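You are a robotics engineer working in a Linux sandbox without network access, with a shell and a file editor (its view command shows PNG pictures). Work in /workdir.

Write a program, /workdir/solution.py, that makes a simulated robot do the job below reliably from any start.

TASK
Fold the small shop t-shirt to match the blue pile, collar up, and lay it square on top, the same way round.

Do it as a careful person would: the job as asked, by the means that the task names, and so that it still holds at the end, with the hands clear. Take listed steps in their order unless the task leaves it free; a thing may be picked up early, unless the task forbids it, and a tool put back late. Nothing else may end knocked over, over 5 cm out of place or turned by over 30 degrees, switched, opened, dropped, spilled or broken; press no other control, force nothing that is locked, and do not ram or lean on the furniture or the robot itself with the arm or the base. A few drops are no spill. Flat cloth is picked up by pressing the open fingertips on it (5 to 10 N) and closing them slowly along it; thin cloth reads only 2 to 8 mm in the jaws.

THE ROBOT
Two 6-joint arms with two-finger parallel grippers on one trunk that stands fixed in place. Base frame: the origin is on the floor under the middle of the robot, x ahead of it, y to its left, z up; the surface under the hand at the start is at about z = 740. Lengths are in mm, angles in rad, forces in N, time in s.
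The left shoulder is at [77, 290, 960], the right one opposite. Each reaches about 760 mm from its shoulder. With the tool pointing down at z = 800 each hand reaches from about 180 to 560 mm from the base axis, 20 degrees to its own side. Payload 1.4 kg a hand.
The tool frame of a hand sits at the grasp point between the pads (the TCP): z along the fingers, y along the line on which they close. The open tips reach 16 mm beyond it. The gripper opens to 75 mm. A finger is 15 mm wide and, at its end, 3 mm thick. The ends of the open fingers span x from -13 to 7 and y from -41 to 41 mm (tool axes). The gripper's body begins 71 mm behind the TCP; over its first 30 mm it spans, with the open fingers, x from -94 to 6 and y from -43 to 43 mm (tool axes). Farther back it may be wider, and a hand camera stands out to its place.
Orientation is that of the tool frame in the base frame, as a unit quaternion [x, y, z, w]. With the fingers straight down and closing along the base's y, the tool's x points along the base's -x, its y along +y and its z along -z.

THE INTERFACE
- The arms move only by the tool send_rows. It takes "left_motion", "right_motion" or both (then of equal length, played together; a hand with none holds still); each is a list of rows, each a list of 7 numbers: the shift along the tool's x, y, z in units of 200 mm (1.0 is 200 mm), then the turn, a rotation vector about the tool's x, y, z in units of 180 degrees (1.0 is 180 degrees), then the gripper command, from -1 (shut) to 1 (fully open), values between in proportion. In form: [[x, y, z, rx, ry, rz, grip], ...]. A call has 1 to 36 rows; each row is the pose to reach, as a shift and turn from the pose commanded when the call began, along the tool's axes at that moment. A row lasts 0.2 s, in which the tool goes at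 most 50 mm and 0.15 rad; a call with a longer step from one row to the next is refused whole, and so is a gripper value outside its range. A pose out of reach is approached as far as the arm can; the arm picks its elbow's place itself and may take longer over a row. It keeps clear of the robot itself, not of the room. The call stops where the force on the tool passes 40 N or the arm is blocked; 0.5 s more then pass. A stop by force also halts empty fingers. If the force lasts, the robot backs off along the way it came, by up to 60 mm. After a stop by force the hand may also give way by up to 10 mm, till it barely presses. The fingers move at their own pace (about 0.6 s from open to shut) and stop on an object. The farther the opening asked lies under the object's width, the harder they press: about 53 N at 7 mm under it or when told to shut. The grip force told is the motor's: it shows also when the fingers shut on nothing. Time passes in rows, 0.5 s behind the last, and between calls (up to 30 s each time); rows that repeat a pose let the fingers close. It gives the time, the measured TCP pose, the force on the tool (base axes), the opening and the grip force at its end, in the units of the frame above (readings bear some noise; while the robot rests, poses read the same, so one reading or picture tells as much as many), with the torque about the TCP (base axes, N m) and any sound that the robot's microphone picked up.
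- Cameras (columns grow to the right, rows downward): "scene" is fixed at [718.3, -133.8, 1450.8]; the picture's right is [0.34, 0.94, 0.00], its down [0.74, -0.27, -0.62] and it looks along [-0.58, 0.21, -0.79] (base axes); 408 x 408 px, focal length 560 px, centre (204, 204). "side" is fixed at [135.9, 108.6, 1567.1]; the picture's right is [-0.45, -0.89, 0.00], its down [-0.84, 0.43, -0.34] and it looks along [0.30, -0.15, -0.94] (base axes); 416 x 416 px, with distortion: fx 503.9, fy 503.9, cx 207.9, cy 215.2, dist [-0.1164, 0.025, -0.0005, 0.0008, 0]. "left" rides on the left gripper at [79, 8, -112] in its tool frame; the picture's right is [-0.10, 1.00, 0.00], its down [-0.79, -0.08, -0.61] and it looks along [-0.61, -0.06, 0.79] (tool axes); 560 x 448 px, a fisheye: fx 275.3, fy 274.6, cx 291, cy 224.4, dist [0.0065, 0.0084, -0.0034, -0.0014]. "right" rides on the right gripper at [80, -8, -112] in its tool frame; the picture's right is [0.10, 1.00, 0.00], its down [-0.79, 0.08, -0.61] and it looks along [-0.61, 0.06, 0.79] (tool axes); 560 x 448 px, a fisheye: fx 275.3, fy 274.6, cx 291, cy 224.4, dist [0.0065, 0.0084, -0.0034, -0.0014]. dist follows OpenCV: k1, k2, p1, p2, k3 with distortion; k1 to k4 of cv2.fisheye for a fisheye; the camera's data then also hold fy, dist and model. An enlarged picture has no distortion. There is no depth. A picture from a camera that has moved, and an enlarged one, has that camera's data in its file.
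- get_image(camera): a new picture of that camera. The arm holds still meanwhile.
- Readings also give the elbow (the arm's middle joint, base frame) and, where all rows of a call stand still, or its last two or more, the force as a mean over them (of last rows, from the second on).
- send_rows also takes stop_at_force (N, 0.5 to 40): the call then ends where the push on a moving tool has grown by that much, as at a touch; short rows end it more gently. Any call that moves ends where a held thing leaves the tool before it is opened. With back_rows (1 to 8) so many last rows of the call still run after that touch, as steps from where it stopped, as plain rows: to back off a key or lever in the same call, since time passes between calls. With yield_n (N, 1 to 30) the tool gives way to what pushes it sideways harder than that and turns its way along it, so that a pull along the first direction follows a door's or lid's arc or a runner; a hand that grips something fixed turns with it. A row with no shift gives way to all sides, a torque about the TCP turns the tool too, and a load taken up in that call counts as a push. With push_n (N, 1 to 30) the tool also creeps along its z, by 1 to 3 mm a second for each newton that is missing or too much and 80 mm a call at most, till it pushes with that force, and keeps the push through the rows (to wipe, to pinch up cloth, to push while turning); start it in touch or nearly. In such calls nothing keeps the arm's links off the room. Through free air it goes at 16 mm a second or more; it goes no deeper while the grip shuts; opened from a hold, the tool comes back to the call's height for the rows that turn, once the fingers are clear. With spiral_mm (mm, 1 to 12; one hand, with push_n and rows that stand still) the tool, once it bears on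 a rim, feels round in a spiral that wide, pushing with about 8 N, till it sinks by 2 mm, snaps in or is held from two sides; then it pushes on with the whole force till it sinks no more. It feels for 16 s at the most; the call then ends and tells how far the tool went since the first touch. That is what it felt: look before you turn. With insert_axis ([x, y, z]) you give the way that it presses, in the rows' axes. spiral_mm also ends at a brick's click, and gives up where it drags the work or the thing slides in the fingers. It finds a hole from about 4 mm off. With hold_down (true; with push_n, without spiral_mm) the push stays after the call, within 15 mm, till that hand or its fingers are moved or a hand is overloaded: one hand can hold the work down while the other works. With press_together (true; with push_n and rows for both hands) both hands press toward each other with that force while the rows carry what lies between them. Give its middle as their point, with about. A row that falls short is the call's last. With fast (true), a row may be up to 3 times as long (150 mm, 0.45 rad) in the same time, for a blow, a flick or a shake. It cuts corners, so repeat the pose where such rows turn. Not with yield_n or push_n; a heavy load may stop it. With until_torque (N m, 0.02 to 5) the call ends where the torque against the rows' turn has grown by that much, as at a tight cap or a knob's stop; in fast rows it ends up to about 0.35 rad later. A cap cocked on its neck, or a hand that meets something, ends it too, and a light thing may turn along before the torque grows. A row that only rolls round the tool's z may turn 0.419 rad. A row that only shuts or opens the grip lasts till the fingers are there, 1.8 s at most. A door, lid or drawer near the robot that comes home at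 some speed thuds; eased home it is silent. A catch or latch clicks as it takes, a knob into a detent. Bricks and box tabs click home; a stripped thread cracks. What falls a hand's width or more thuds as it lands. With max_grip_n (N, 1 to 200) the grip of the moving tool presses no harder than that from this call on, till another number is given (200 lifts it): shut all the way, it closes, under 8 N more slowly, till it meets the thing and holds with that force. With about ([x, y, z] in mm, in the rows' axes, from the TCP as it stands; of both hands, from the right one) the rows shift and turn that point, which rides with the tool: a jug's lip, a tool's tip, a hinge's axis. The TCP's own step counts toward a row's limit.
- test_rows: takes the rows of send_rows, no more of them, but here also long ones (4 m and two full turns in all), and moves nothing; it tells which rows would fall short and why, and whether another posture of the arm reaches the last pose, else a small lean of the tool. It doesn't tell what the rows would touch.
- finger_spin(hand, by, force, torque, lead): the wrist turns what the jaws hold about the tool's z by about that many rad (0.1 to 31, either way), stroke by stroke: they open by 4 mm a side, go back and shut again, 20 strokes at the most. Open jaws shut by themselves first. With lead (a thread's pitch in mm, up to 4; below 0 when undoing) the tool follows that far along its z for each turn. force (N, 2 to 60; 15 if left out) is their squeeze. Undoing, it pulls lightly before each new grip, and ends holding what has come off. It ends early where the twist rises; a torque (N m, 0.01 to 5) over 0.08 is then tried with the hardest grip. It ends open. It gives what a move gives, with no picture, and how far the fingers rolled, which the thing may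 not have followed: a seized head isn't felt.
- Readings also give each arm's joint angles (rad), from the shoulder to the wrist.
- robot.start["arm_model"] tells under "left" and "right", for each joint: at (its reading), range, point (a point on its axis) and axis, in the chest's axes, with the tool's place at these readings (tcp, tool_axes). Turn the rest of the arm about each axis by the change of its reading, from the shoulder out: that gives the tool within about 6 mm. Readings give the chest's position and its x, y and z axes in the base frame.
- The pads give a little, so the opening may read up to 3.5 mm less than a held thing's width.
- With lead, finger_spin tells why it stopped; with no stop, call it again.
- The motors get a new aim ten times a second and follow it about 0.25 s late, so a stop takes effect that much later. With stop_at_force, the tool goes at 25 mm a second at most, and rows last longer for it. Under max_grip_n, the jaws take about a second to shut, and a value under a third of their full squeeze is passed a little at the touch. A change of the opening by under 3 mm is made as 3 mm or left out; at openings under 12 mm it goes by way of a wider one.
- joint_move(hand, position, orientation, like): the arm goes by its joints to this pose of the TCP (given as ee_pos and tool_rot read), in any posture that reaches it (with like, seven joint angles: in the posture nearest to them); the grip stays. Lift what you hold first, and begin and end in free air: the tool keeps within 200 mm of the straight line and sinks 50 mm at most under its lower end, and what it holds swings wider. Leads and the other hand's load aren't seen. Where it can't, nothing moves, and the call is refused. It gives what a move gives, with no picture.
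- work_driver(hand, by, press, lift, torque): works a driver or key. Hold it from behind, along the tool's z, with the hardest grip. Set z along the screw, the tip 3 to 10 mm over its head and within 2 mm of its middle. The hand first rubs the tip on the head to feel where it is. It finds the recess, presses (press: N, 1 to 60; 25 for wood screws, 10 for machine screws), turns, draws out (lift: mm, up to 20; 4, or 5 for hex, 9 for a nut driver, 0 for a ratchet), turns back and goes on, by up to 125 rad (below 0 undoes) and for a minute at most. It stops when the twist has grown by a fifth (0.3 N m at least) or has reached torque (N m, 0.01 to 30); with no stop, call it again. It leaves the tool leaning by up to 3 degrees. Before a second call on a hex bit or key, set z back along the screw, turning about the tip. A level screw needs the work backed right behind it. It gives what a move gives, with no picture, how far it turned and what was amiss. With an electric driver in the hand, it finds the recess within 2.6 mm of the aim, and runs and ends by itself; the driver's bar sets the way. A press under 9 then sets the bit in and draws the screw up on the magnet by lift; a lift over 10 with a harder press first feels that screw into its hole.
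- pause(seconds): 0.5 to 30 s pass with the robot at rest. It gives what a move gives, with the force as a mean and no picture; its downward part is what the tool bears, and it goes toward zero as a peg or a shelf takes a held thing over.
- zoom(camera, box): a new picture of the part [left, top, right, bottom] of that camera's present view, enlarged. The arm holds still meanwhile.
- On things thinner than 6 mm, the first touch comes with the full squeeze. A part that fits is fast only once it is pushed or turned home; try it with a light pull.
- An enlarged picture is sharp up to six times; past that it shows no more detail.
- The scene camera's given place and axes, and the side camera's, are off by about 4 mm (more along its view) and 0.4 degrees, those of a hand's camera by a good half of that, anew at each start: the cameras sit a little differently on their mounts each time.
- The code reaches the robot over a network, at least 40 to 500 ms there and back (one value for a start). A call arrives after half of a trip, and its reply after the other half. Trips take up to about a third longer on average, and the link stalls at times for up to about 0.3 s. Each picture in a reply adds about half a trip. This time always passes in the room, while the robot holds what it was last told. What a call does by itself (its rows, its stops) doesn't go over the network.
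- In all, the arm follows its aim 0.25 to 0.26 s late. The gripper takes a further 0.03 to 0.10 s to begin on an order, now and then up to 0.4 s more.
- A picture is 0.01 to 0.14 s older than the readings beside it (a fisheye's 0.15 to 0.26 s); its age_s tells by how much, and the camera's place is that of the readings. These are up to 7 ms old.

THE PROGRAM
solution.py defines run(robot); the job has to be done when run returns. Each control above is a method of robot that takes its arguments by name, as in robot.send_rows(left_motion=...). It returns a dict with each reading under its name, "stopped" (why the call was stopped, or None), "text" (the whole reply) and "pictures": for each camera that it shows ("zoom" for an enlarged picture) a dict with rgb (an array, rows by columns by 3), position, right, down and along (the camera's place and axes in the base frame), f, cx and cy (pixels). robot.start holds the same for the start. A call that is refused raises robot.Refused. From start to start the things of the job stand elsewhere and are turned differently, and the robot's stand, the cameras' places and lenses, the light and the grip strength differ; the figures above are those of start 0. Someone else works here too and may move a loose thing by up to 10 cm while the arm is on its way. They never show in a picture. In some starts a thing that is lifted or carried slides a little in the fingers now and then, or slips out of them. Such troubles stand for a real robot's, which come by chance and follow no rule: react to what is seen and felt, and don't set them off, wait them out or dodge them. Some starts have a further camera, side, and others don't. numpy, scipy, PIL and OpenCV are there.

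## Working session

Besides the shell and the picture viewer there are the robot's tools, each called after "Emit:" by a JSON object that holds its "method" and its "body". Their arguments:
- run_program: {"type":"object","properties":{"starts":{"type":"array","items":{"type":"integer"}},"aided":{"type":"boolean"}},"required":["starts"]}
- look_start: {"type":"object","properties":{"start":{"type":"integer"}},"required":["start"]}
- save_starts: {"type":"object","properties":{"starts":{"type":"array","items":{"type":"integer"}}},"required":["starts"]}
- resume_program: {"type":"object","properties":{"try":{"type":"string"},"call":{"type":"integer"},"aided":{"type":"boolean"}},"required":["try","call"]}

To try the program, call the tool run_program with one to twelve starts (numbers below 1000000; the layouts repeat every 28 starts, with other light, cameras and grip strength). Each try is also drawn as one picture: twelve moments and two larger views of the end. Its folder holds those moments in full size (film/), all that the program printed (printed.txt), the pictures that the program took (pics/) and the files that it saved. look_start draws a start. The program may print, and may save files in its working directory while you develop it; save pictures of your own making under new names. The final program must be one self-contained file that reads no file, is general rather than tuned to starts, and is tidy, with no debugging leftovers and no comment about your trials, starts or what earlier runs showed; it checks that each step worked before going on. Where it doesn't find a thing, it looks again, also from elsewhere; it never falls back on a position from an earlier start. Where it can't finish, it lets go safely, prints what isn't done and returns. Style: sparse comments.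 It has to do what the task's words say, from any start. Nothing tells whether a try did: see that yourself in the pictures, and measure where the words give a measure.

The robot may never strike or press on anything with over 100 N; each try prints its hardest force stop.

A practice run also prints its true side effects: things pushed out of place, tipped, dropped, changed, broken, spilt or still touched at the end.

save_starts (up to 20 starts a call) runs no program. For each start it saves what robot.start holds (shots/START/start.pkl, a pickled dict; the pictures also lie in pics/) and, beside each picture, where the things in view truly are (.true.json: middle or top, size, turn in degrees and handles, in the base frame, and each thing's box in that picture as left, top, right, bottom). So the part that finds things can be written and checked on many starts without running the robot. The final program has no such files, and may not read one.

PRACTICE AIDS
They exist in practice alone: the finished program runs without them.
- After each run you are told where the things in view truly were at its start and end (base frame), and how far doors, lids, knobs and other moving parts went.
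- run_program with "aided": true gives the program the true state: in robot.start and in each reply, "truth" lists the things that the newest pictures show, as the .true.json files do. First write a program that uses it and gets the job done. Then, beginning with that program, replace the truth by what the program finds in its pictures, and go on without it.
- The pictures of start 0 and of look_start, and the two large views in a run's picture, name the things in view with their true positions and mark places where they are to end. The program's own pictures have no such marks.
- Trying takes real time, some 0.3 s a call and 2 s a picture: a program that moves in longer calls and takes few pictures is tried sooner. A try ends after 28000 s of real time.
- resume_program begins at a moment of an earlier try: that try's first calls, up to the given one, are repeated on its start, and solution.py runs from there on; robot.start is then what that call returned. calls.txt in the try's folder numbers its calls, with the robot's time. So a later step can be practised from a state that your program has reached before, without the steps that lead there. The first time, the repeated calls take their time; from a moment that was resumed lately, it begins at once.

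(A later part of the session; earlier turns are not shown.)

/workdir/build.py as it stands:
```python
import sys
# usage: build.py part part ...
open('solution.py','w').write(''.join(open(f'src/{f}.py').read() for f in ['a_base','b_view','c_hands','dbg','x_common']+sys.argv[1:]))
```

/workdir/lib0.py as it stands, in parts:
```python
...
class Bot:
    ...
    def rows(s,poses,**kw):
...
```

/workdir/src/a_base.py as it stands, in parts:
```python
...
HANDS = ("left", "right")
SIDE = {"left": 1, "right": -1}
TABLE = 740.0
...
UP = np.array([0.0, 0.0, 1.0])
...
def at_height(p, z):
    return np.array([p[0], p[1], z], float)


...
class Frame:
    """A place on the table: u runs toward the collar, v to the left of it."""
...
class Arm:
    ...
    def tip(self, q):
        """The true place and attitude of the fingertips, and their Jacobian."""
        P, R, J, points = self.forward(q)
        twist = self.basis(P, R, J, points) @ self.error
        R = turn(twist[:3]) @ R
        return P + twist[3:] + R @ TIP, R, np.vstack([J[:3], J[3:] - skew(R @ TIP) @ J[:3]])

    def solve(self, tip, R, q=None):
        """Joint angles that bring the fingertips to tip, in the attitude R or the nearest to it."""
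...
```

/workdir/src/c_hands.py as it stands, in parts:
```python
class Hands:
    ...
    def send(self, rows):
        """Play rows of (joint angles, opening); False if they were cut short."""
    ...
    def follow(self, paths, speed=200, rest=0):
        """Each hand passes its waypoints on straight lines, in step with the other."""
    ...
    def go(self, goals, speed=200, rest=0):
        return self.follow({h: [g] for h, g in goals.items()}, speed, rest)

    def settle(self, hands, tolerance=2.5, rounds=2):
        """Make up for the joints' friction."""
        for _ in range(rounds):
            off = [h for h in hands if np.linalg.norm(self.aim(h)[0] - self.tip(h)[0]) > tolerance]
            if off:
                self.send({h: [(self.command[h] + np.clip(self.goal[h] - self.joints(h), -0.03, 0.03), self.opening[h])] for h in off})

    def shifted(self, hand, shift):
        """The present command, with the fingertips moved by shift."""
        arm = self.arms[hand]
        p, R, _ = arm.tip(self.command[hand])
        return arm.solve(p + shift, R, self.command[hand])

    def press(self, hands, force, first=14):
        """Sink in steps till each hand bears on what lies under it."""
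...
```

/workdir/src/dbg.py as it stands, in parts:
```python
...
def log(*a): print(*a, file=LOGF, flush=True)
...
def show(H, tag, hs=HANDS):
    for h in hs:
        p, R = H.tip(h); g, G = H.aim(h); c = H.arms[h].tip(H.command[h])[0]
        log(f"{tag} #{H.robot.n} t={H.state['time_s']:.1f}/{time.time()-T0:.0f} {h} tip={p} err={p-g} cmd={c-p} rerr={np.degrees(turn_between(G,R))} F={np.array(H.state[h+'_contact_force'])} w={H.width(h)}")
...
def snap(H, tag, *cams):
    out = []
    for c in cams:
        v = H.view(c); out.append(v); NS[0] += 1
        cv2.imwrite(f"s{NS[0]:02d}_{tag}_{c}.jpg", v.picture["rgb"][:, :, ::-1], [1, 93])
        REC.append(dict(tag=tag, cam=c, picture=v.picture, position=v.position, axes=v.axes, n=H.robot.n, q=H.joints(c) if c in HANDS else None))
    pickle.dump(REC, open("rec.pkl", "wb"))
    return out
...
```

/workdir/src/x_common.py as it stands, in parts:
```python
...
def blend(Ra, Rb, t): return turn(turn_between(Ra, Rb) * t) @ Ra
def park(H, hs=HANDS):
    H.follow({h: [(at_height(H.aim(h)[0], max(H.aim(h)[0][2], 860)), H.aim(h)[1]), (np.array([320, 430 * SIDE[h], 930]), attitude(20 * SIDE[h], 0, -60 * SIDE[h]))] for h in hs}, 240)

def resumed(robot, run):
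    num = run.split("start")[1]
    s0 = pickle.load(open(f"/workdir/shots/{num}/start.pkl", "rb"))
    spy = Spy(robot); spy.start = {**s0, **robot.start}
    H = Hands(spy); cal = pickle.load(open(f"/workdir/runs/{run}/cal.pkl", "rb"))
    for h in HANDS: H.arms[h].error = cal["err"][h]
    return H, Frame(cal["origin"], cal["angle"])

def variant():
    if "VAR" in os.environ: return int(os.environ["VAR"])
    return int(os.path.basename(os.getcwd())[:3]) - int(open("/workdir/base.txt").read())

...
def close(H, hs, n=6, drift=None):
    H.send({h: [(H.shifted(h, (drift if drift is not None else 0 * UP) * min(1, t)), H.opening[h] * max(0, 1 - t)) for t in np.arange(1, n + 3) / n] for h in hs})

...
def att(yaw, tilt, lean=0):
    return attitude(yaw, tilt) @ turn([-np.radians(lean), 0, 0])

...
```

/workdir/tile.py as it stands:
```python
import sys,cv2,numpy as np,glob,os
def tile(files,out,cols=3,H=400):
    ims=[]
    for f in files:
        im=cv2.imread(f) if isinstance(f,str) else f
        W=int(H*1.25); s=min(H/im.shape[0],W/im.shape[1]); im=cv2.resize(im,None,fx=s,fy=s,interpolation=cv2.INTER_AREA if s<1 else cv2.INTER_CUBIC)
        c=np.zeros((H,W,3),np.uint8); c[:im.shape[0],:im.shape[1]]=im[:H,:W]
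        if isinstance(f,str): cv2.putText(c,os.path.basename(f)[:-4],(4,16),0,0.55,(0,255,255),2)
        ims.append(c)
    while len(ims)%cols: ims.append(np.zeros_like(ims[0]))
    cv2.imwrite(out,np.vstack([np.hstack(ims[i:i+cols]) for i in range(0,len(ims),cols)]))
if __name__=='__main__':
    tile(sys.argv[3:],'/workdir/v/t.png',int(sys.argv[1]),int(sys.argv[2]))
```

View /workdir/v/t.png

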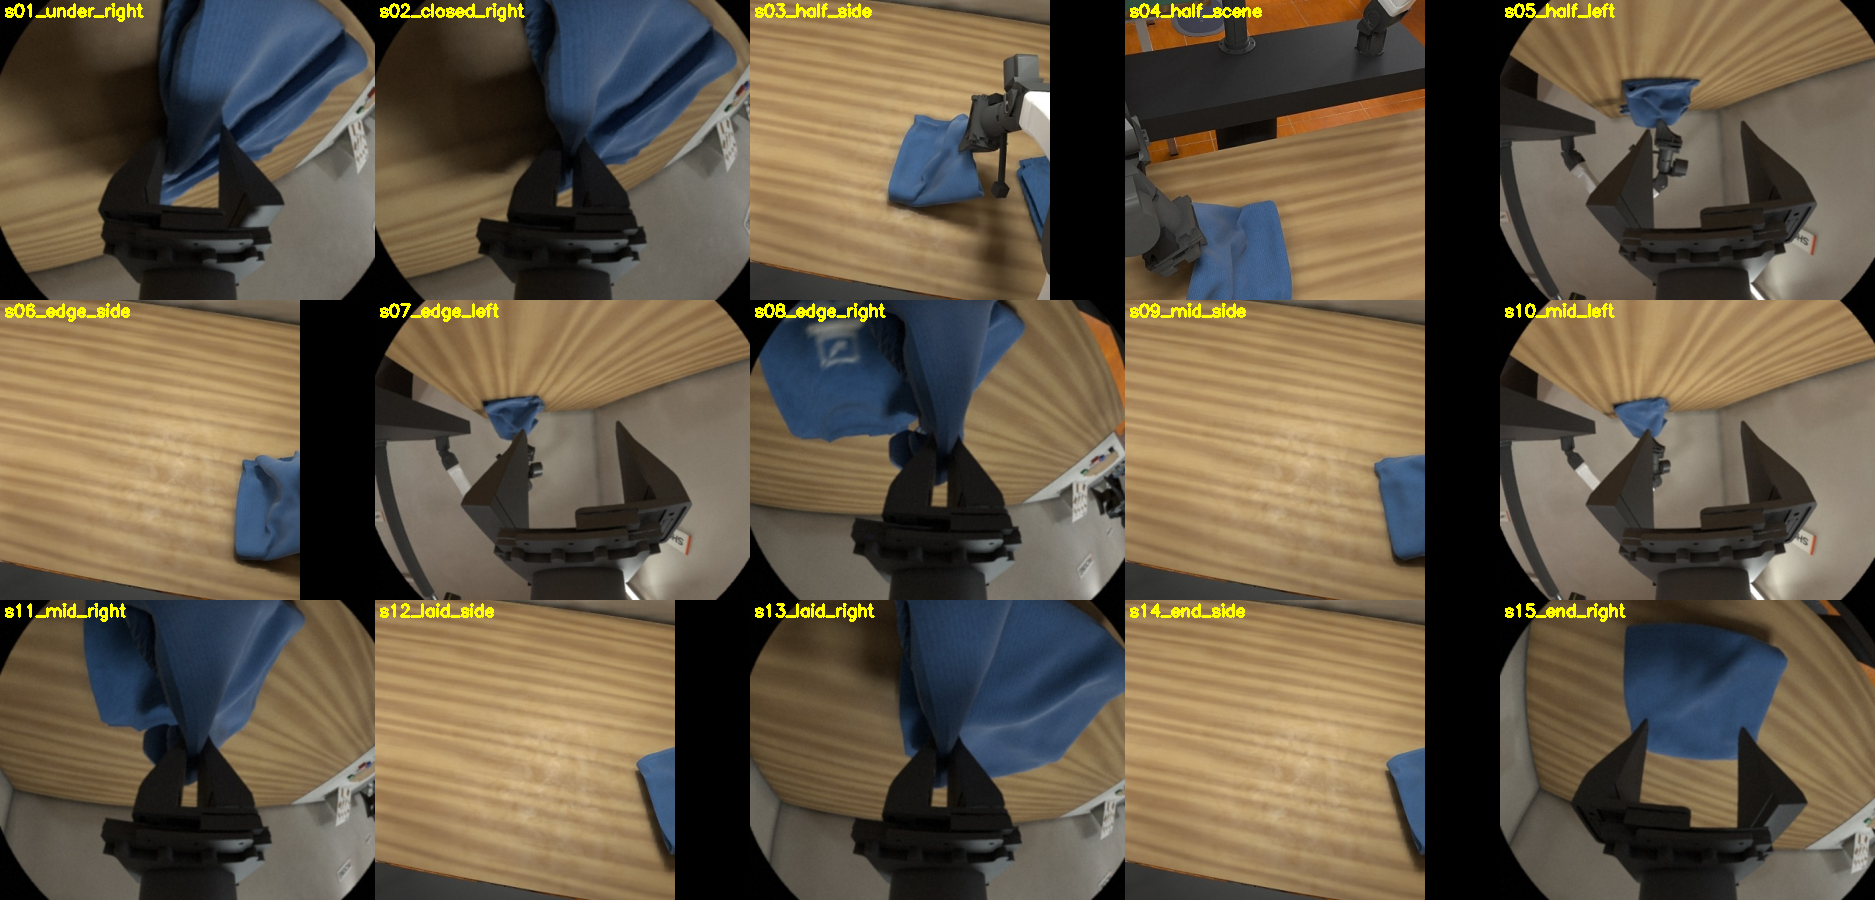

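```bash
cd /workdir; python3 ov.py 2 450 795 230,630,-650,-250 017_start253:14,15; cp v/t.png v/a.png; python3 tile.py 5 300 runs/018_start253/s*.jpg runs/019_start253/s*{side,scene}.jpg
```

```text
(no output)
```

View /workdir/v/a.png

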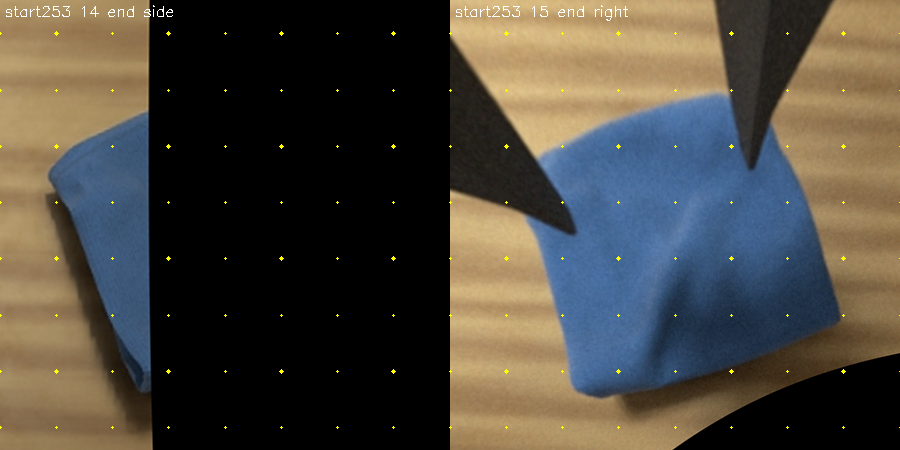

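View /workdir/v/t.png

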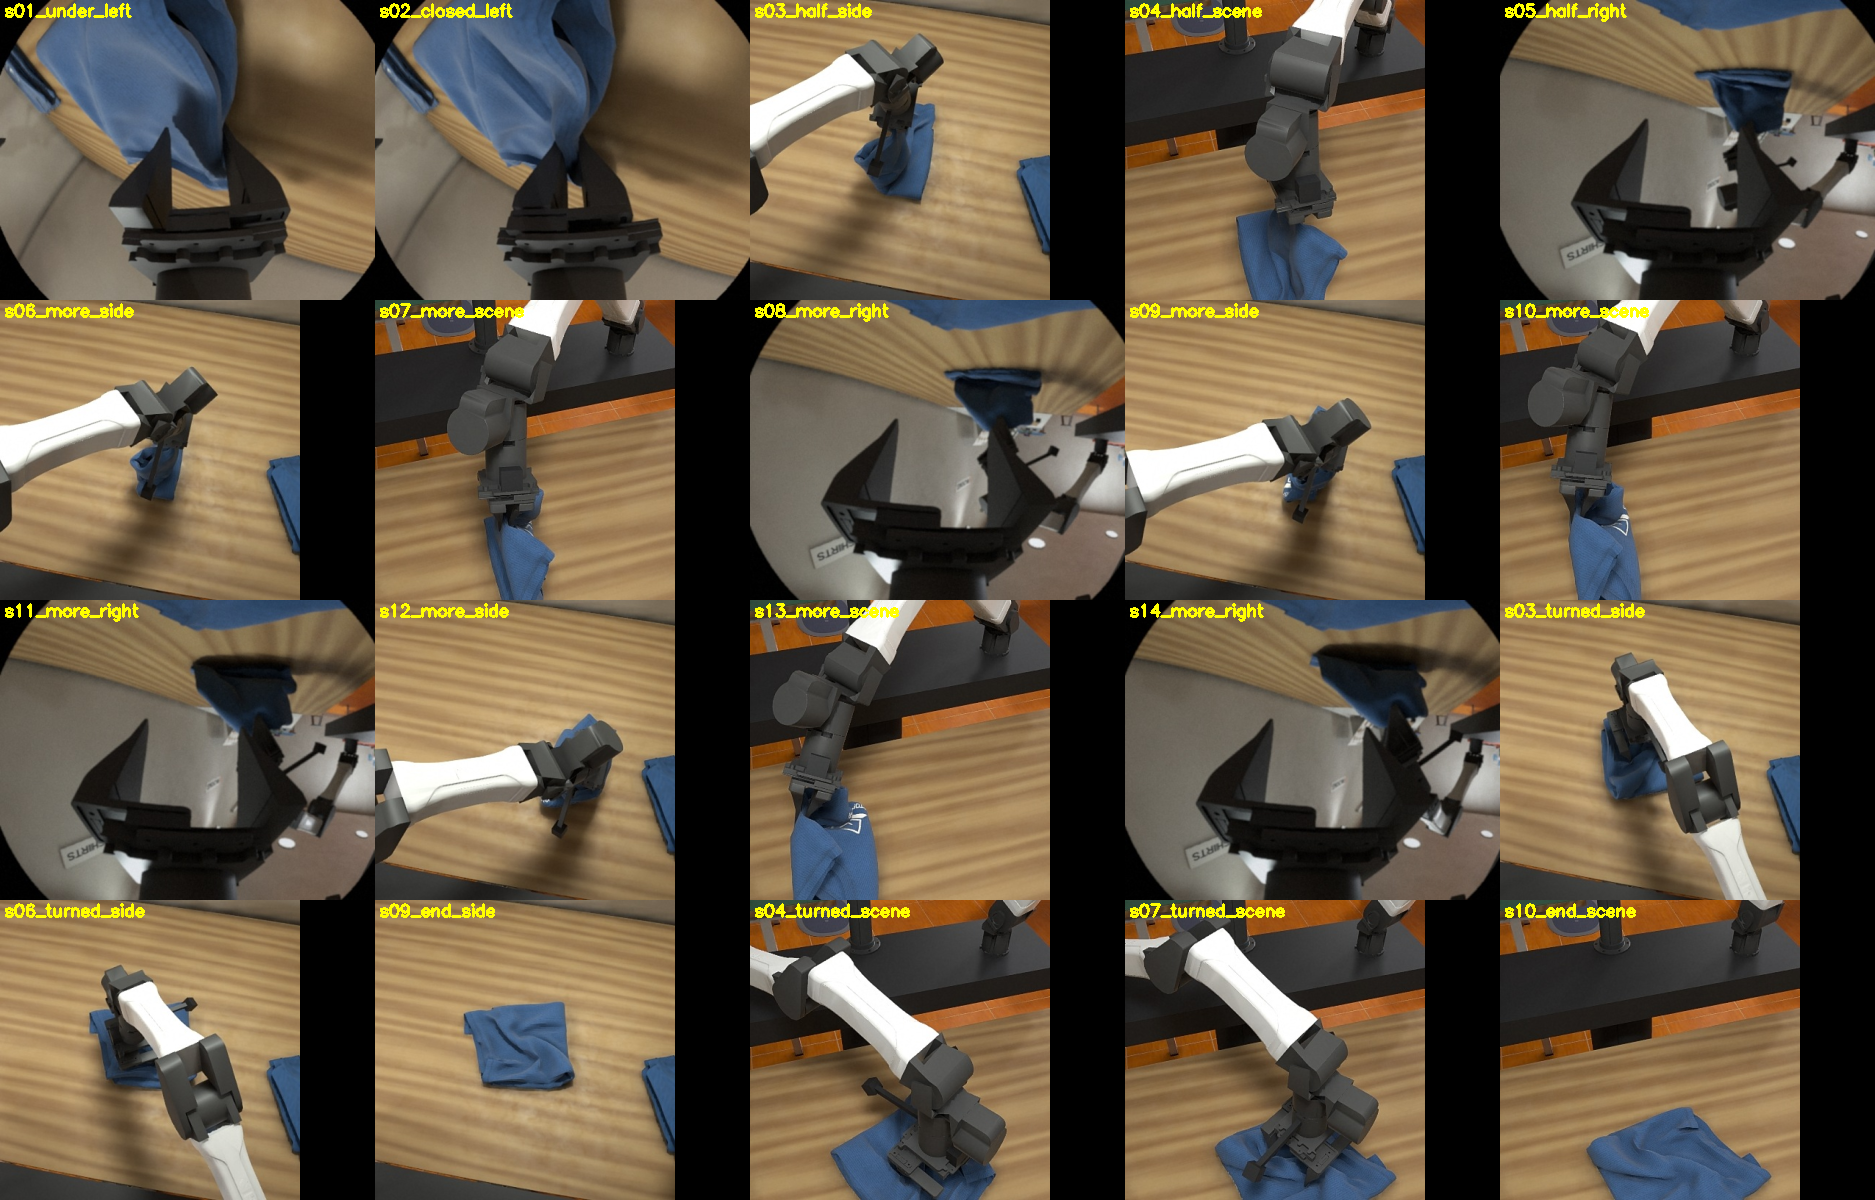

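```bash
cd /workdir; cat >> src/x_common.py <<'E'

def scoops(H, goals, d, W=44, depth=25, force=5, pics=True):
    a = {}; off = {}
    for h, (edge, R) in goals.items():
        off[h] = (W / 2 + 1.5) * R[:, 1] * np.sign(R[:, 1] @ d); a[h] = at_height(edge - 15 * d, TABLE) + off[h]
    H.follow({h: [(a[h] + 90 * UP, R, W), (a[h] + 12 * UP, R, W)] for h, (_, R) in goals.items()}); H.settle(goals); show(H, "hover", goals)
    H.press(list(goals), force, 8); show(H, "pressed", goals)
    n = 6
    H.send({h: [(H.shifted(h, d * (depth + 15) * (i + 1) / n), W) for i in range(n)] for h in goals})
    for h in goals: H.goal[h] = H.arms[h].solve(a[h] + d * (depth + 15), goals[h][1])
    show(H, "under", goals)
    if pics: snap(H, "under", *goals)
    close(H, goals, drift=-UP * off[h][2] * 0.7); show(H, "closed", goals)
    if pics: snap(H, "closed", *goals)

def facing(h, yaw, lean, inward=20):
    """Closing along yaw, tips leaning that way by lean, and inward toward the other hand."""
    return att(yaw - 90 * SIDE[h], inward, lean * SIDE[h])
E
cat > src/e10.py <<'E'

def run(robot):
    H, S = resumed(robot, "009_start253"); var = variant(); log("variant", var)
    F = Frame((372, -25), -2); V = {"left": 70, "right": -80}
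    H.go({h: (F(-20, 150 * SIDE[h], 880), facing(h, F.angle, 20), 44) for h in HANDS}, 240)
    scoops(H, {h: (F(0, V[h]), facing(h, F.angle, 32)) for h in HANDS}, F(1, 0) - F(0, 0), depth=20)
    def both(pts, speed=120):
        H.follow({h: [(G(u, V[h], TABLE + z), facing(h, G.angle, l), *w) for G, u, z, l, *w in pts] for h in HANDS}, speed, rest=1); show(H, "moved")
    both([(F, 25, 60, 30), (F, 30, 160, 15), (F, 30, 255, 5)])
    snap(H, "hang", "side", "scene", *HANDS)
    G = Frame((290, 0), 30)
    both([(G, 0, 255, 0)])
    snap(H, "turned", "side", "scene", *HANDS)
    both([(G, 40, 205, 0), (G, 100, 140, 0), (G, 165, 75, 0), (G, 200, 40, 0)], 100)
    snap(H, "draped", "side", "scene", *HANDS)
    both([(G, 210, 25, 0), (G, 210, 25, 0, 36), (G, 250, 30, 10, 36), (G, 255, 110, 15, 36)], 100)
    park(H); snap(H, "end", "side", "scene")
E
python3 build.py e10; python3 dry.py 253 0 | grep -v moved; echo 20 > base.txt
```

```text
variant 0
  >> 2 ['NEAR 22', 'NEAR 21']
hover #2 t=6.2/0 left tip=[379.5  49.1 763.7] err=[-0.  0. -0.] cmd=[ 0. -0.  0.] rerr=[0. 0. 0.] F=[0 0 0] w=44.0
hover #2 t=6.2/0 right tip=[ 374.  -109.4  763.7] err=[-0. -0. -0.] cmd=[0. 0. 0.] rerr=[-0.  0. -0.] F=[0 0 0] w=44.0
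  >> 3 ['NEAR 21', 'NEAR 21']
  >> 4 ['NEAR 21', 'NEAR 20']
  >> 5 ['NEAR 19', 'NEAR 19']
  >> 6 ['NEAR 19', 'NEAR 19']
  >> 7 ['NEAR 19', 'NEAR 20']
pressed #7 t=11.2/0 left tip=[379.5  49.1 750.3] err=[ -0.    0.  -13.4] cmd=[ 0. -0.  0.] rerr=[0. 0. 0.] F=[0.  0.  4.6] w=44.0
pressed #7 t=11.2/0 right tip=[ 374.  -109.4  733.2] err=[ -0.   -0.  -30.5] cmd=[ 0.  0. -0.] rerr=[-0.  0. -0.] F=[0.  0.  5.7] w=44.0
  >> 8 ['NEAR 20', 'NEAR 20']
under #8 t=13.0/0 left tip=[414.5  47.8 750.3] err=[-0.   0.  -1.4] cmd=[ 0. -0.  0.] rerr=[0. 0. 0.] F=[0.  0.  4.7] w=44.0
under #8 t=13.0/0 right tip=[ 409.  -110.6  733.2] err=[ -0.   -0.  -18.5] cmd=[0. 0. 0.] rerr=[-0.  0. -0.] F=[0.  0.  4.9] w=44.0
  >> 11 ['NEAR 20', 'NEAR 20']
closed #11 t=15.2/0 left tip=[414.5  47.8 742.1] err=[-0.   0.  -9.6] cmd=[ 0. -0.  0.] rerr=[0. 0. 0.] F=[ 0.   0.  10.4] w=2.5
closed #11 t=15.2/0 right tip=[ 409.  -110.6  725. ] err=[ -0.   -0.  -26.7] cmd=[0. 0. 0.] rerr=[-0.  0. -0.] F=[ 0.   0.  10.6] w=2.5
  >> 14 ['NEAR 15', 'NEAR 35']
  >> 19 ['NEAR 32', 'NEAR 31']
  strain 5.0 [503.2  30.7 780. ] q [ 34.8  67.2  40.1  60.4  70.1 -86.8]
  >> 24 ['NEAR 31', 'NEAR 34']
  strain 6.7 [511.9  35.7 765. ] q [ 34.7  69.   40.1  56.8  70.1 -86.5]
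  strain 6.7 [511.9  35.7 765. ] q [ 34.7  69.   40.1  56.8  70.1 -86.5]
  strain 5.7 [546.5  55.7 770. ] q [ 34.7  69.4  40.1  47.   71.3 -83.3]
  strain 5.1 [550.8  58.2 850. ] q [ 34.9  60.8  40.1  50.9  72.1 -81.6]
  >> 29 ['NEAR 32', 'NEAR 26']
  >> 30 ['NEAR 26', 'NEAR 26']
```

```bash
cd /workdir; sed -i 's/lean, inward=20/lean, inward=26/' src/x_common.py; python3 build.py e10; python3 dry.py 253 0 | grep "strain\|>>"
```

```text
  >> 14 ['NEAR 33', 'NEAR 35']
  strain 4.7 [503.2  30.7 780. ] q [ 32.7  67.6  40.1  60.5  64.  -88.3]
  strain 6.4 [511.9  35.7 765. ] q [ 32.7  69.4  40.1  56.8  64.1 -87.7]
  strain 6.4 [511.9  35.7 765. ] q [ 32.7  69.4  40.1  56.8  64.1 -87.7]
  strain 5.2 [546.5  55.7 770. ] q [ 32.8  69.7  40.1  46.7  65.1 -83.3]
  strain 4.4 [550.8  58.2 850. ] q [ 33.   61.2  40.1  50.6  65.9 -81.1]
```

Emit:
{"method": "resume_program", "body": {"try": "011_start253", "call": 99, "aided": true}}

```text
start 253: the program ran to its end; ended at 156 s after 30 calls; force stops 1, the hardest at 40 N; side effects: none; picture: runs/020_start253/film.png
truly, at the start (base frame, mm): small shop t-shirt middle [505.0, -23.0, 742.0], its own corners (two of the hem, then the upper outer ends) [[236.0, -192.0, 742.0], [255.0, 172.0, 743.0], [646.0, 244.0, 743.0], [617.0, -304.0, 743.0]], the middle of its top edge [729.0, -35.0, 742.0], 100% lying open; folded blue t-shirt middle [424.0, -450.0, 771.0], turned -70.0 degrees; folded blue t-shirt middle [433.0, -438.0, 750.0], turned -73.0 degrees
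truly, at the end (base frame, mm): small shop t-shirt middle [424.0, 77.0, 756.0], its own corners (two of the hem, then the upper outer ends) [[344.0, -51.0, 748.0], [296.0, 70.0, 746.0], [428.0, 65.0, 756.0], [386.0, 69.0, 765.0]], the middle of its top edge [326.0, 15.0, 750.0], 27% lying open; folded blue t-shirt middle [424.0, -450.0, 771.0], turned -70.0 degrees; folded blue t-shirt middle [433.0, -438.0, 750.0], turned -73.0 degrees; red pack middle [463.0, 770.0, 751.0], turned 0.0 degrees
```

```bash
cd /workdir; cat runs/020_start253/log.txt; python3 tile.py 5 300 runs/020_start253/s*.jpg; tail -22 runs/020_start253/calls.txt
```

```text
variant 0
hover #4 t=130.8/21 left tip=[375.7  53.1 759.8] err=[-3.9  2.8 -3.3] cmd=[12.5 -6.4 -5.4] rerr=[ 0.5  0.5 -0.1] F=[-2.5  1.7  1.6] w=42.9
hover #4 t=130.8/21 right tip=[ 372.8 -111.1  764.4] err=[-1.2 -0.6  1.2] cmd=[-1.7  4.6 -7.3] rerr=[-0.2  0.2 -0.2] F=[ 0.6 -0.8  2.7] w=42.7
pressed #5 t=131.8/26 left tip=[378.1  51.1 758.3] err=[-1.4  0.9 -4.9] cmd=[ 10.1  -4.5 -11.9] rerr=[-0.1 -0.1  0.1] F=[-4.3  3.6  9.1] w=42.9
pressed #5 t=131.8/26 right tip=[ 372.7 -111.7  760.5] err=[-1.3 -1.1 -2.7] cmd=[ -1.5   5.1 -11.5] rerr=[-0.  -0.1 -0.3] F=[-3.1 -3.  11.7] w=42.7
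  !! 6 stopped in row 5 (left hand): the force on the tool passed its limit at 40 N (the readings are from after the stop); the commanded pose is now the measured one
under #6 t=133.3/34 left tip=[384.4  48.  758.1] err=[-30.1  -1.    6.9] cmd=[0. 0. 0.] rerr=[-0.2  0.4  0.1] F=[-2.   1.   5.2] w=42.9
under #6 t=133.3/34 right tip=[ 374.6 -113.2  761.1] err=[-34.4  -1.4   9.9] cmd=[0. 0. 0.] rerr=[-0.2  0.7 -0.4] F=[-1.3 -0.7  6.1] w=42.7
closed #9 t=135.8/55 left tip=[388.2  44.5 759.9] err=[-26.3  -4.5   8.7] cmd=[-3.8  3.5 -9.6] rerr=[-1.1 -0.6  0.1] F=[-0.6  0.8  3.6] w=8.6
closed #9 t=135.8/55 right tip=[ 383.8 -107.1  764.4] err=[-25.1   4.7  13.2] cmd=[ -9.2  -6.2 -11.1] rerr=[ 1.3 -2.  -0.1] F=[-1.7  0.5  4.7] w=5.9
moved #12 t=140.8/91 left tip=[402.4  44.  996. ] err=[-2.1  0.1  1. ] cmd=[ 2.1 -0.1 -1. ] rerr=[ 0.1 -1.3  0.7] F=[-5.4  2.1 -3.4] w=8.4
moved #12 t=140.8/91 right tip=[ 397.6 -108.3  995.3] err=[-1.6 -2.3  0.3] cmd=[ 1.6  2.3 -0.3] rerr=[-0.3 -2.  -0.5] F=[-3.9 -1.  -2.9] w=5.7
moved #17 t=143.6/125 left tip=[255.4  61.7 993.2] err=[ 0.4  1.1 -1.8] cmd=[-0.4 -1.1  1.8] rerr=[ 0.4  0.7 -0.7] F=[ 3.3 -1.2  1.9] w=8.4
moved #17 t=143.6/125 right tip=[328.2 -74.  992.9] err=[-1.8 -4.7 -2.1] cmd=[1.8 4.7 2.1] rerr=[-0.4 -0.9 -1.6] F=[-4.1 -2.2 -3.8] w=5.5
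  strain 4.7 [503.2  30.7 780. ] q [ 32.7  67.6  40.1  60.5  64.  -88.3]
moved #22 t=148.3/196 left tip=[419.4 163.4 779.5] err=[-8.8  2.8 -0.5] cmd=[ 8.8 -2.8  0.5] rerr=[0.8 0.5 0.5] F=[-4.5  0.3  1.6] w=8.4
moved #22 t=148.3/196 right tip=[496.7  28.8 787.7] err=[-6.5 -1.9  7.7] cmd=[ 6.5  1.9 -7.7] rerr=[-0.6  0.   0.1] F=[-8.1 -4.7 -0.3] w=5.5
  strain 6.4 [511.9  35.7 765. ] q [ 32.7  69.4  40.1  56.8  64.1 -87.7]
  strain 6.4 [511.9  35.7 765. ] q [ 32.7  69.4  40.1  56.8  64.1 -87.7]
  strain 5.2 [546.5  55.7 770. ] q [ 32.8  69.7  40.1  46.7  65.1 -83.3]
  strain 4.4 [550.8  58.2 850. ] q [ 33.   61.2  40.1  50.6  65.9 -81.1]
moved #27 t=151.8/215 left tip=[470.7 192.2 837.7] err=[ -5.2   4.1 -12.3] cmd=[ 5.2 -4.1 12.3] rerr=[ 0.2  1.1 -0.3] F=[-0.5  1.  -2.9] w=36.3
moved #27 t=151.8/215 right tip=[547.1  57.6 831.5] err=[ -3.7  -0.6 -18.5] cmd=[ 3.7  0.6 18.5] rerr=[-0.1  0.8  0.7] F=[ 3.8  2.6 -1.3] w=35.4
108 135.8 s send_rows
109 136.0 s get_image
110 136.1 s get_image
111 140.8 s send_rows
112 140.9 s get_image
113 141.0 s get_image
114 141.1 s get_image
115 141.2 s get_image
116 143.6 s send_rows
117 143.7 s get_image
118 143.8 s get_image
119 143.9 s get_image
120 144.0 s get_image
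121 148.3 s send_rows
122 148.4 s get_image
123 148.5 s get_image
124 148.6 s get_image
125 148.7 s get_image
126 151.8 s send_rows
127 155.4 s send_rows
128 155.5 s get_image
129 155.7 s get_image
```

View /workdir/v/t.png

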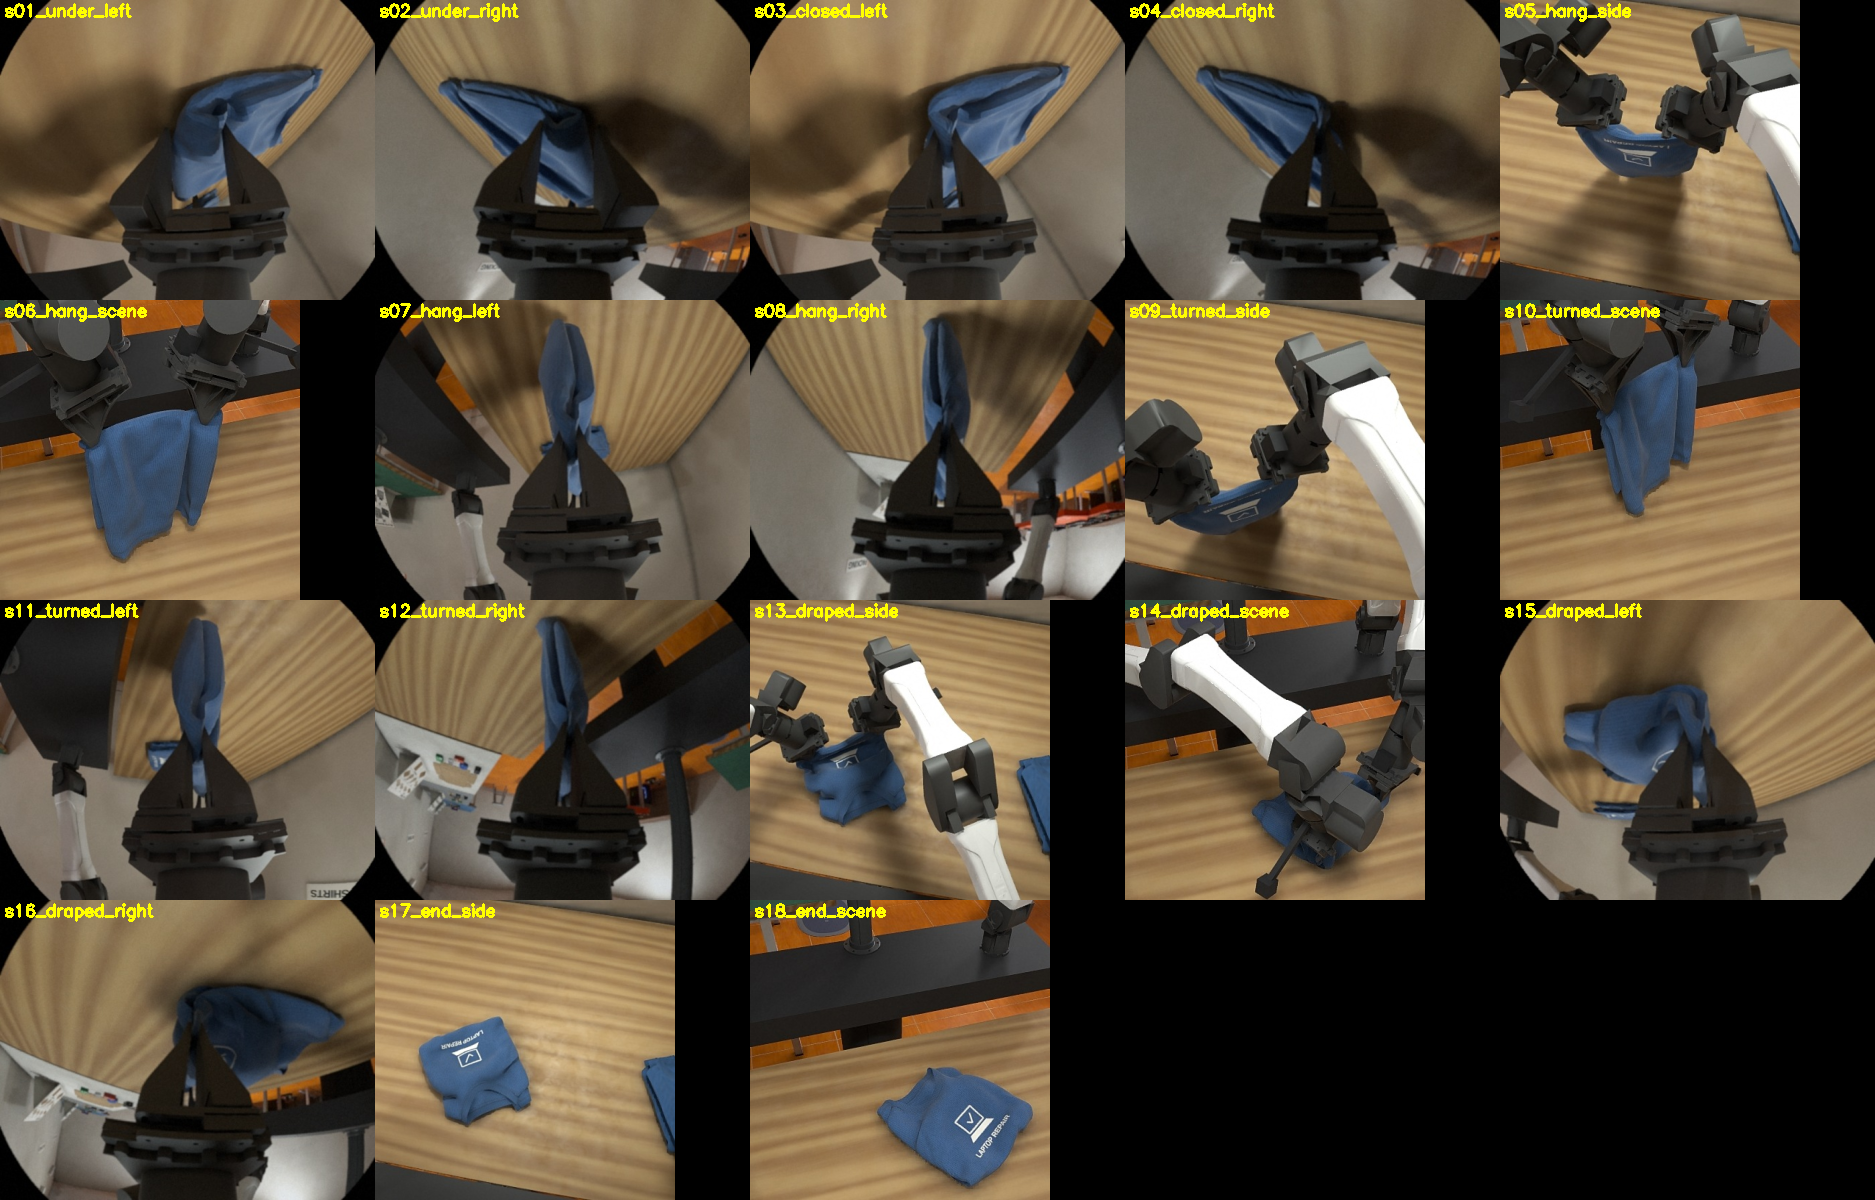

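```bash
cd /workdir; python3 ov.py 2 700 755 230,600,-130,260 020_start253:17,18
```

```text
(no output)
```

View /workdir/v/t.png

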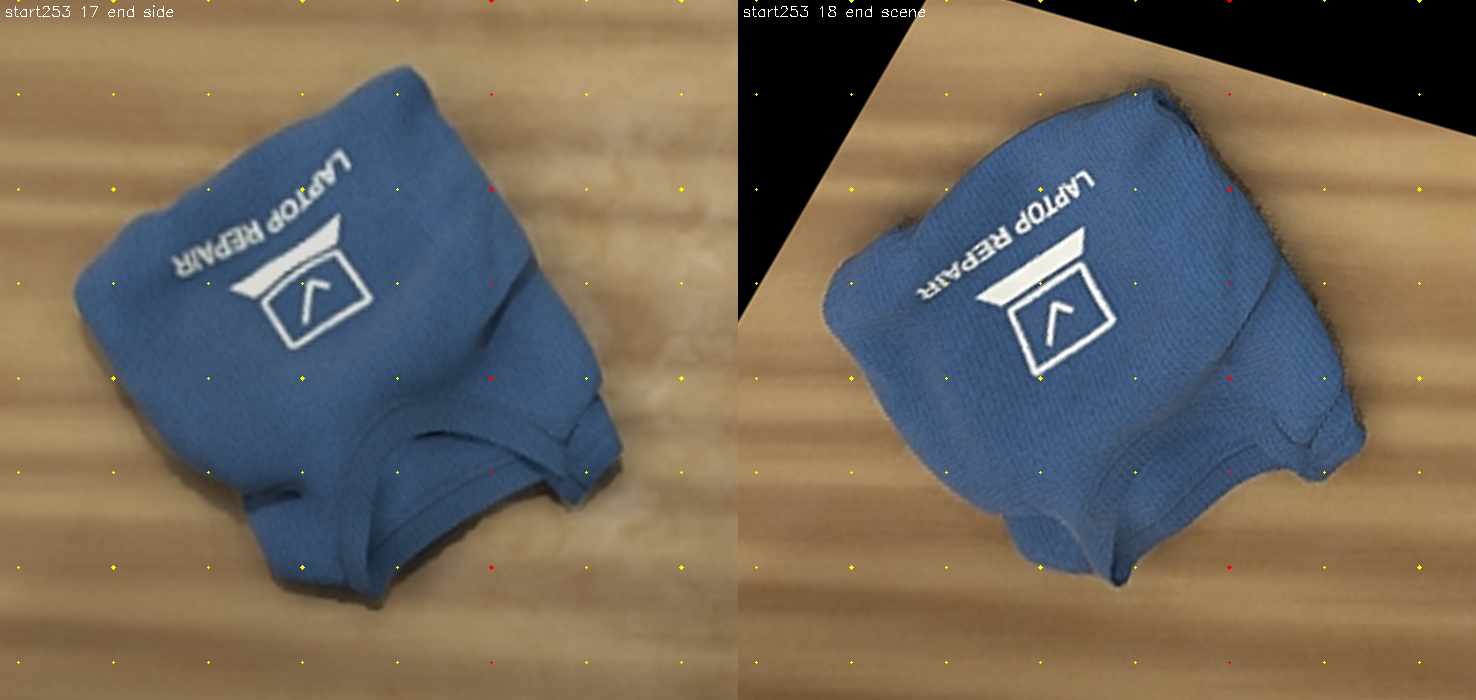

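```bash
cd /workdir; cat > src/e11.py <<'E'

def run(robot):
    H, S = resumed(robot, "009_start253"); A = S.angle; var = variant(); log("variant", var)
    h = "right"; arm = H.arms[h]
    a = S(225, -10); back = S(-190, 0) - S(0, 0)
    H.follow({h: [(a + 120 * UP, att(A, 5), 50), (a + 16 * UP, att(A, 5), 50)]}); H.settle([h]); H.press([h], 6, 10); show(H, "pressed", [h])
    p0, R0, _ = arm.tip(H.command[h]); q = H.command[h]; rows = []
    for t in np.linspace(0, 1, 14)[1:]:
        q = arm.solve(p0 + back * t, blend(R0, att(A, -8), t), q); rows.append((q, 50))
    H.send({h: rows[:6]}); show(H, "slid", [h]); H.send({h: rows[6:]}); H.goal[h] = q; show(H, "slid", [h])
    p, R = H.tip(h); H.go({h: (p + 100 * UP, R)})
    park(H); snap(H, "near", "side", "scene")
E
python3 build.py e11; python3 dry.py 253 0 | grep "strain\|>>"; echo 21 > base.txt
```

```text
(no output)
```

Emit:
{"method": "resume_program", "body": {"try": "009_start253", "call": 67, "aided": true}}

```text
start 253: the program ran to its end; ended at 111 s after 14 calls; force stops 0; side effects: none; picture: runs/021_start253/film.png
truly, at the start (base frame, mm): small shop t-shirt middle [505.0, -23.0, 742.0], its own corners (two of the hem, then the upper outer ends) [[236.0, -192.0, 742.0], [255.0, 172.0, 743.0], [646.0, 244.0, 743.0], [617.0, -304.0, 743.0]], the middle of its top edge [729.0, -35.0, 742.0], 100% lying open; folded blue t-shirt middle [424.0, -450.0, 771.0], turned -70.0 degrees; folded blue t-shirt middle [433.0, -438.0, 750.0], turned -73.0 degrees
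truly, at the end (base frame, mm): small shop t-shirt middle [370.0, -10.0, 748.0], its own corners (two of the hem, then the upper outer ends) [[177.0, -43.0, 756.0], [188.0, 49.0, 753.0], [452.0, -35.0, 750.0], [454.0, 1.0, 758.0]], the middle of its top edge [571.0, -19.0, 742.0], 50% lying open; folded blue t-shirt middle [424.0, -450.0, 771.0], turned -70.0 degrees; folded blue t-shirt middle [433.0, -438.0, 750.0], turned -73.0 degrees; red pack middle [463.0, 770.0, 751.0], turned 0.0 degrees
```

```bash
cd /workdir; cat runs/021_start253/log.txt; python3 ov.py 2 600 748 100,650,-250,250 021_start253:1,2; tail -4 runs/021_start253/calls.txt
```

```text
variant 0
pressed #8 t=100.5/18 right tip=[466.5 -30.1 738.2] err=[  2.    0.8 -19.8] cmd=[  2.3   7.  -17.9] rerr=[-0.  -0.4 -0.2] F=[-7.3 -5.6  5.3] w=49.1
slid #9 t=102.3/25 right tip=[420.2 -19.2 739.5] err=[-44.4  11.6 -18.5] cmd=[-38.9   1.  -19.2] rerr=[ 1.2 -2.  -0.3] F=[6.4 0.7 7.6] w=49.1
slid #10 t=104.3/33 right tip=[325.7  -7.3 739.5] err=[46.6  5.2 19.2] cmd=[-46.6  -5.2 -19.2] rerr=[ 1.4 -9.5  0.4] F=[ 7.5  0.6 13.2] w=49.1
78 105.7 s send_rows
79 110.3 s send_rows
80 110.3 s get_image
81 110.5 s get_image
```

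View /workdir/v/t.png

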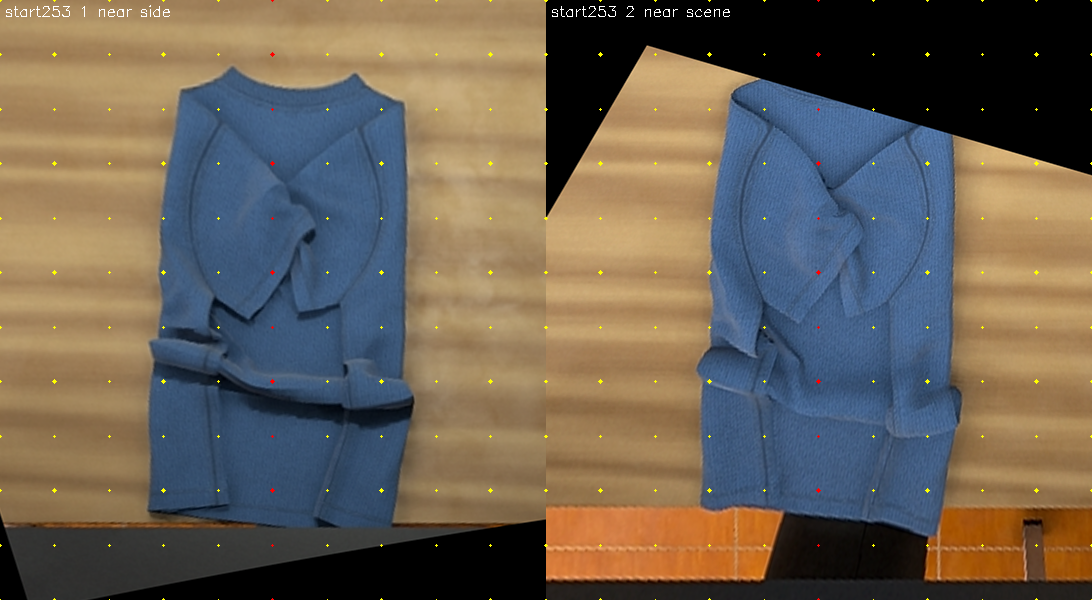

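```bash
cd /workdir; cat > src/e12.py <<'E'

def run(robot):
    H, S = resumed(robot, "009_start253"); var = variant(); log("variant", var)
    F = Frame((550, -19), -3); V = {"left": 82, "right": -82}; W = 46
    H.go({h: (F(-40, 160 * SIDE[h], 880), facing(h, F.angle, 10, 30), W) for h in HANDS}, 240)
    H.follow({h: [(F(0, V[h], 830), facing(h, F.angle, 8, 35), W), (F(0, V[h], 760), facing(h, F.angle, 8, 35), W)] for h in HANDS})
    H.settle(HANDS); show(H, "hover"); H.press(HANDS, 8, 10); show(H, "pressed"); snap(H, "pressed", *HANDS)
    close(H, HANDS); show(H, "closed"); snap(H, "closed", *HANDS)
    def both(pts, speed=120):
        H.follow({h: [(F(u, V[h] + 4 * SIDE[h], TABLE + z), facing(h, F.angle, l, 30), *w) for u, z, l, *w in pts] for h in HANDS}, speed, rest=1); show(H, "moved")
    both([(5, 60, 15), (10, 160, 25), (0, 270, 32)])
    snap(H, "up", "side", "scene", *HANDS)
    both([(-80, 250, 15), (-160, 200, 5)])
    snap(H, "over", "side", "scene", *HANDS)
    both([(-220, 140, 0), (-270, 70, 0)])
    snap(H, "down", "side", "scene", *HANDS)
E
python3 build.py e12; python3 dry.py 253 0 | grep "strain\|>>"; echo 22 > base.txt
```

```text
(no output)
```

Emit:
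{"method": "resume_program", "body": {"try": "021_start253", "call": 79, "aided": true}}

```text
start 253: the program ran to its end; ended at 139 s after 29 calls; force stops 0; side effects: st shirt is still touched; picture: runs/022_start253/film.png
truly, at the start (base frame, mm): small shop t-shirt middle [505.0, -23.0, 742.0], its own corners (two of the hem, then the upper outer ends) [[236.0, -192.0, 742.0], [255.0, 172.0, 743.0], [646.0, 244.0, 743.0], [617.0, -304.0, 743.0]], the middle of its top edge [729.0, -35.0, 742.0], 100% lying open; folded blue t-shirt middle [424.0, -450.0, 771.0], turned -70.0 degrees; folded blue t-shirt middle [433.0, -438.0, 750.0], turned -73.0 degrees
truly, at the end (base frame, mm): small shop t-shirt middle [360.0, -6.0, 758.0], its own corners (two of the hem, then the upper outer ends) [[254.0, -41.0, 755.0], [257.0, 51.0, 753.0], [313.0, 53.0, 749.0], [344.0, -95.0, 750.0]], the middle of its top edge [296.0, -2.0, 819.0], 31% lying open; folded blue t-shirt middle [433.0, -438.0, 750.0], turned -73.0 degrees; folded blue t-shirt middle [424.0, -450.0, 771.0], turned -70.0 degrees
```

```bash
cd /workdir; cat runs/022_start253/log.txt; python3 tile.py 4 330 runs/022_start253/s*.jpg; tail -16 runs/022_start253/calls.txt
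```

```text
variant 0
hover #4 t=116.2/67 left tip=[558.3  64.  763.7] err=[4.  1.1 3.7] cmd=[-14.2 -11.9 -25.2] rerr=[-0.4 -0.6  0.6] F=[0.2 0.3 1.2] w=45.8
hover #4 t=116.2/67 right tip=[544.8 -98.9 759.6] err=[-0.9  2.  -0.4] cmd=[19.4 -4.7 -0.6] rerr=[ 0.4  0.1 -0.1] F=[-5.3 -1.   0.2] w=46.2
pressed #9 t=121.1/93 left tip=[558.5  61.1 754.1] err=[ 4.2 -1.8 -5.9] cmd=[-14.3  -8.9 -39. ] rerr=[-1.3 -0.6  0.6] F=[-3.4  1.7  7.7] w=46.0
pressed #9 t=121.1/93 right tip=[549.4 -96.3 748.3] err=[  3.7   4.6 -11.7] cmd=[ 14.9  -7.3 -19.3] rerr=[ 1.4 -0.4 -0.5] F=[-7.4 -2.7  8.3] w=46.2
closed #12 t=128.9/138 left tip=[558.1  56.5 751.7] err=[ 3.8 -6.4 -8.3] cmd=[-13.9  -4.3 -36.6] rerr=[-2.7 -0.2  0.4] F=[-5.9  2.   6.7] w=2.2
closed #12 t=128.9/138 right tip=[555.2 -91.8 747.4] err=[  9.5   9.1 -12.6] cmd=[  9.  -11.8 -18.4] rerr=[ 2.7 -1.5 -0.4] F=[-2.4 -0.7  5.6] w=1.1
moved #15 t=132.5/158 left tip=[ 553.1   68.3 1001.1] err=[-1.4  1.4 -8.9] cmd=[ 1.4 -1.4  8.9] rerr=[ 1.3  0.5 -0.8] F=[ 0.7 -0.3 -2. ] w=2.0
moved #15 t=132.5/158 right tip=[537.1 -99.9 993.6] err=[ -8.3   4.9 -16.4] cmd=[ 8.3 -4.9 16.4] rerr=[0.  2.1 2.4] F=[-0.2 -0.7 -3.1] w=0.9
moved #20 t=135.3/177 left tip=[395.7  81.4 940.2] err=[1.  6.1 0.2] cmd=[-1.  -6.1 -0.2] rerr=[ 1.4 -0.1  0.4] F=[ 4.3 -2.3  1.1] w=2.0
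moved #20 t=135.3/177 right tip=[377.7 -97.7 937. ] err=[-8.  -1.2 -3. ] cmd=[8.  1.2 3. ] rerr=[-0.2  1.6  1.3] F=[5.4 1.4 1.1] w=0.9
moved #25 t=138.3/192 left tip=[288.4  86.2 813.2] err=[3.5 5.2 3.2] cmd=[-3.5 -5.2 -3.2] rerr=[ 0.4 -1.  -0.7] F=[ 3.5 -0.4 -0.6] w=2.0
moved #25 t=138.3/192 right tip=[264.4 -93.6 815.3] err=[-11.5  -2.8   5.3] cmd=[11.5  2.8 -5.3] rerr=[1.1 1.3 2.6] F=[2.2 1.  0.5] w=0.9
93 129.2 s get_image
94 132.5 s send_rows
95 132.5 s get_image
96 132.6 s get_image
97 132.7 s get_image
98 132.9 s get_image
99 135.3 s send_rows
100 135.4 s get_image
101 135.5 s get_image
102 135.6 s get_image
103 135.7 s get_image
104 138.3 s send_rows
105 138.4 s get_image
106 138.5 s get_image
107 138.6 s get_image
108 138.7 s get_image
```

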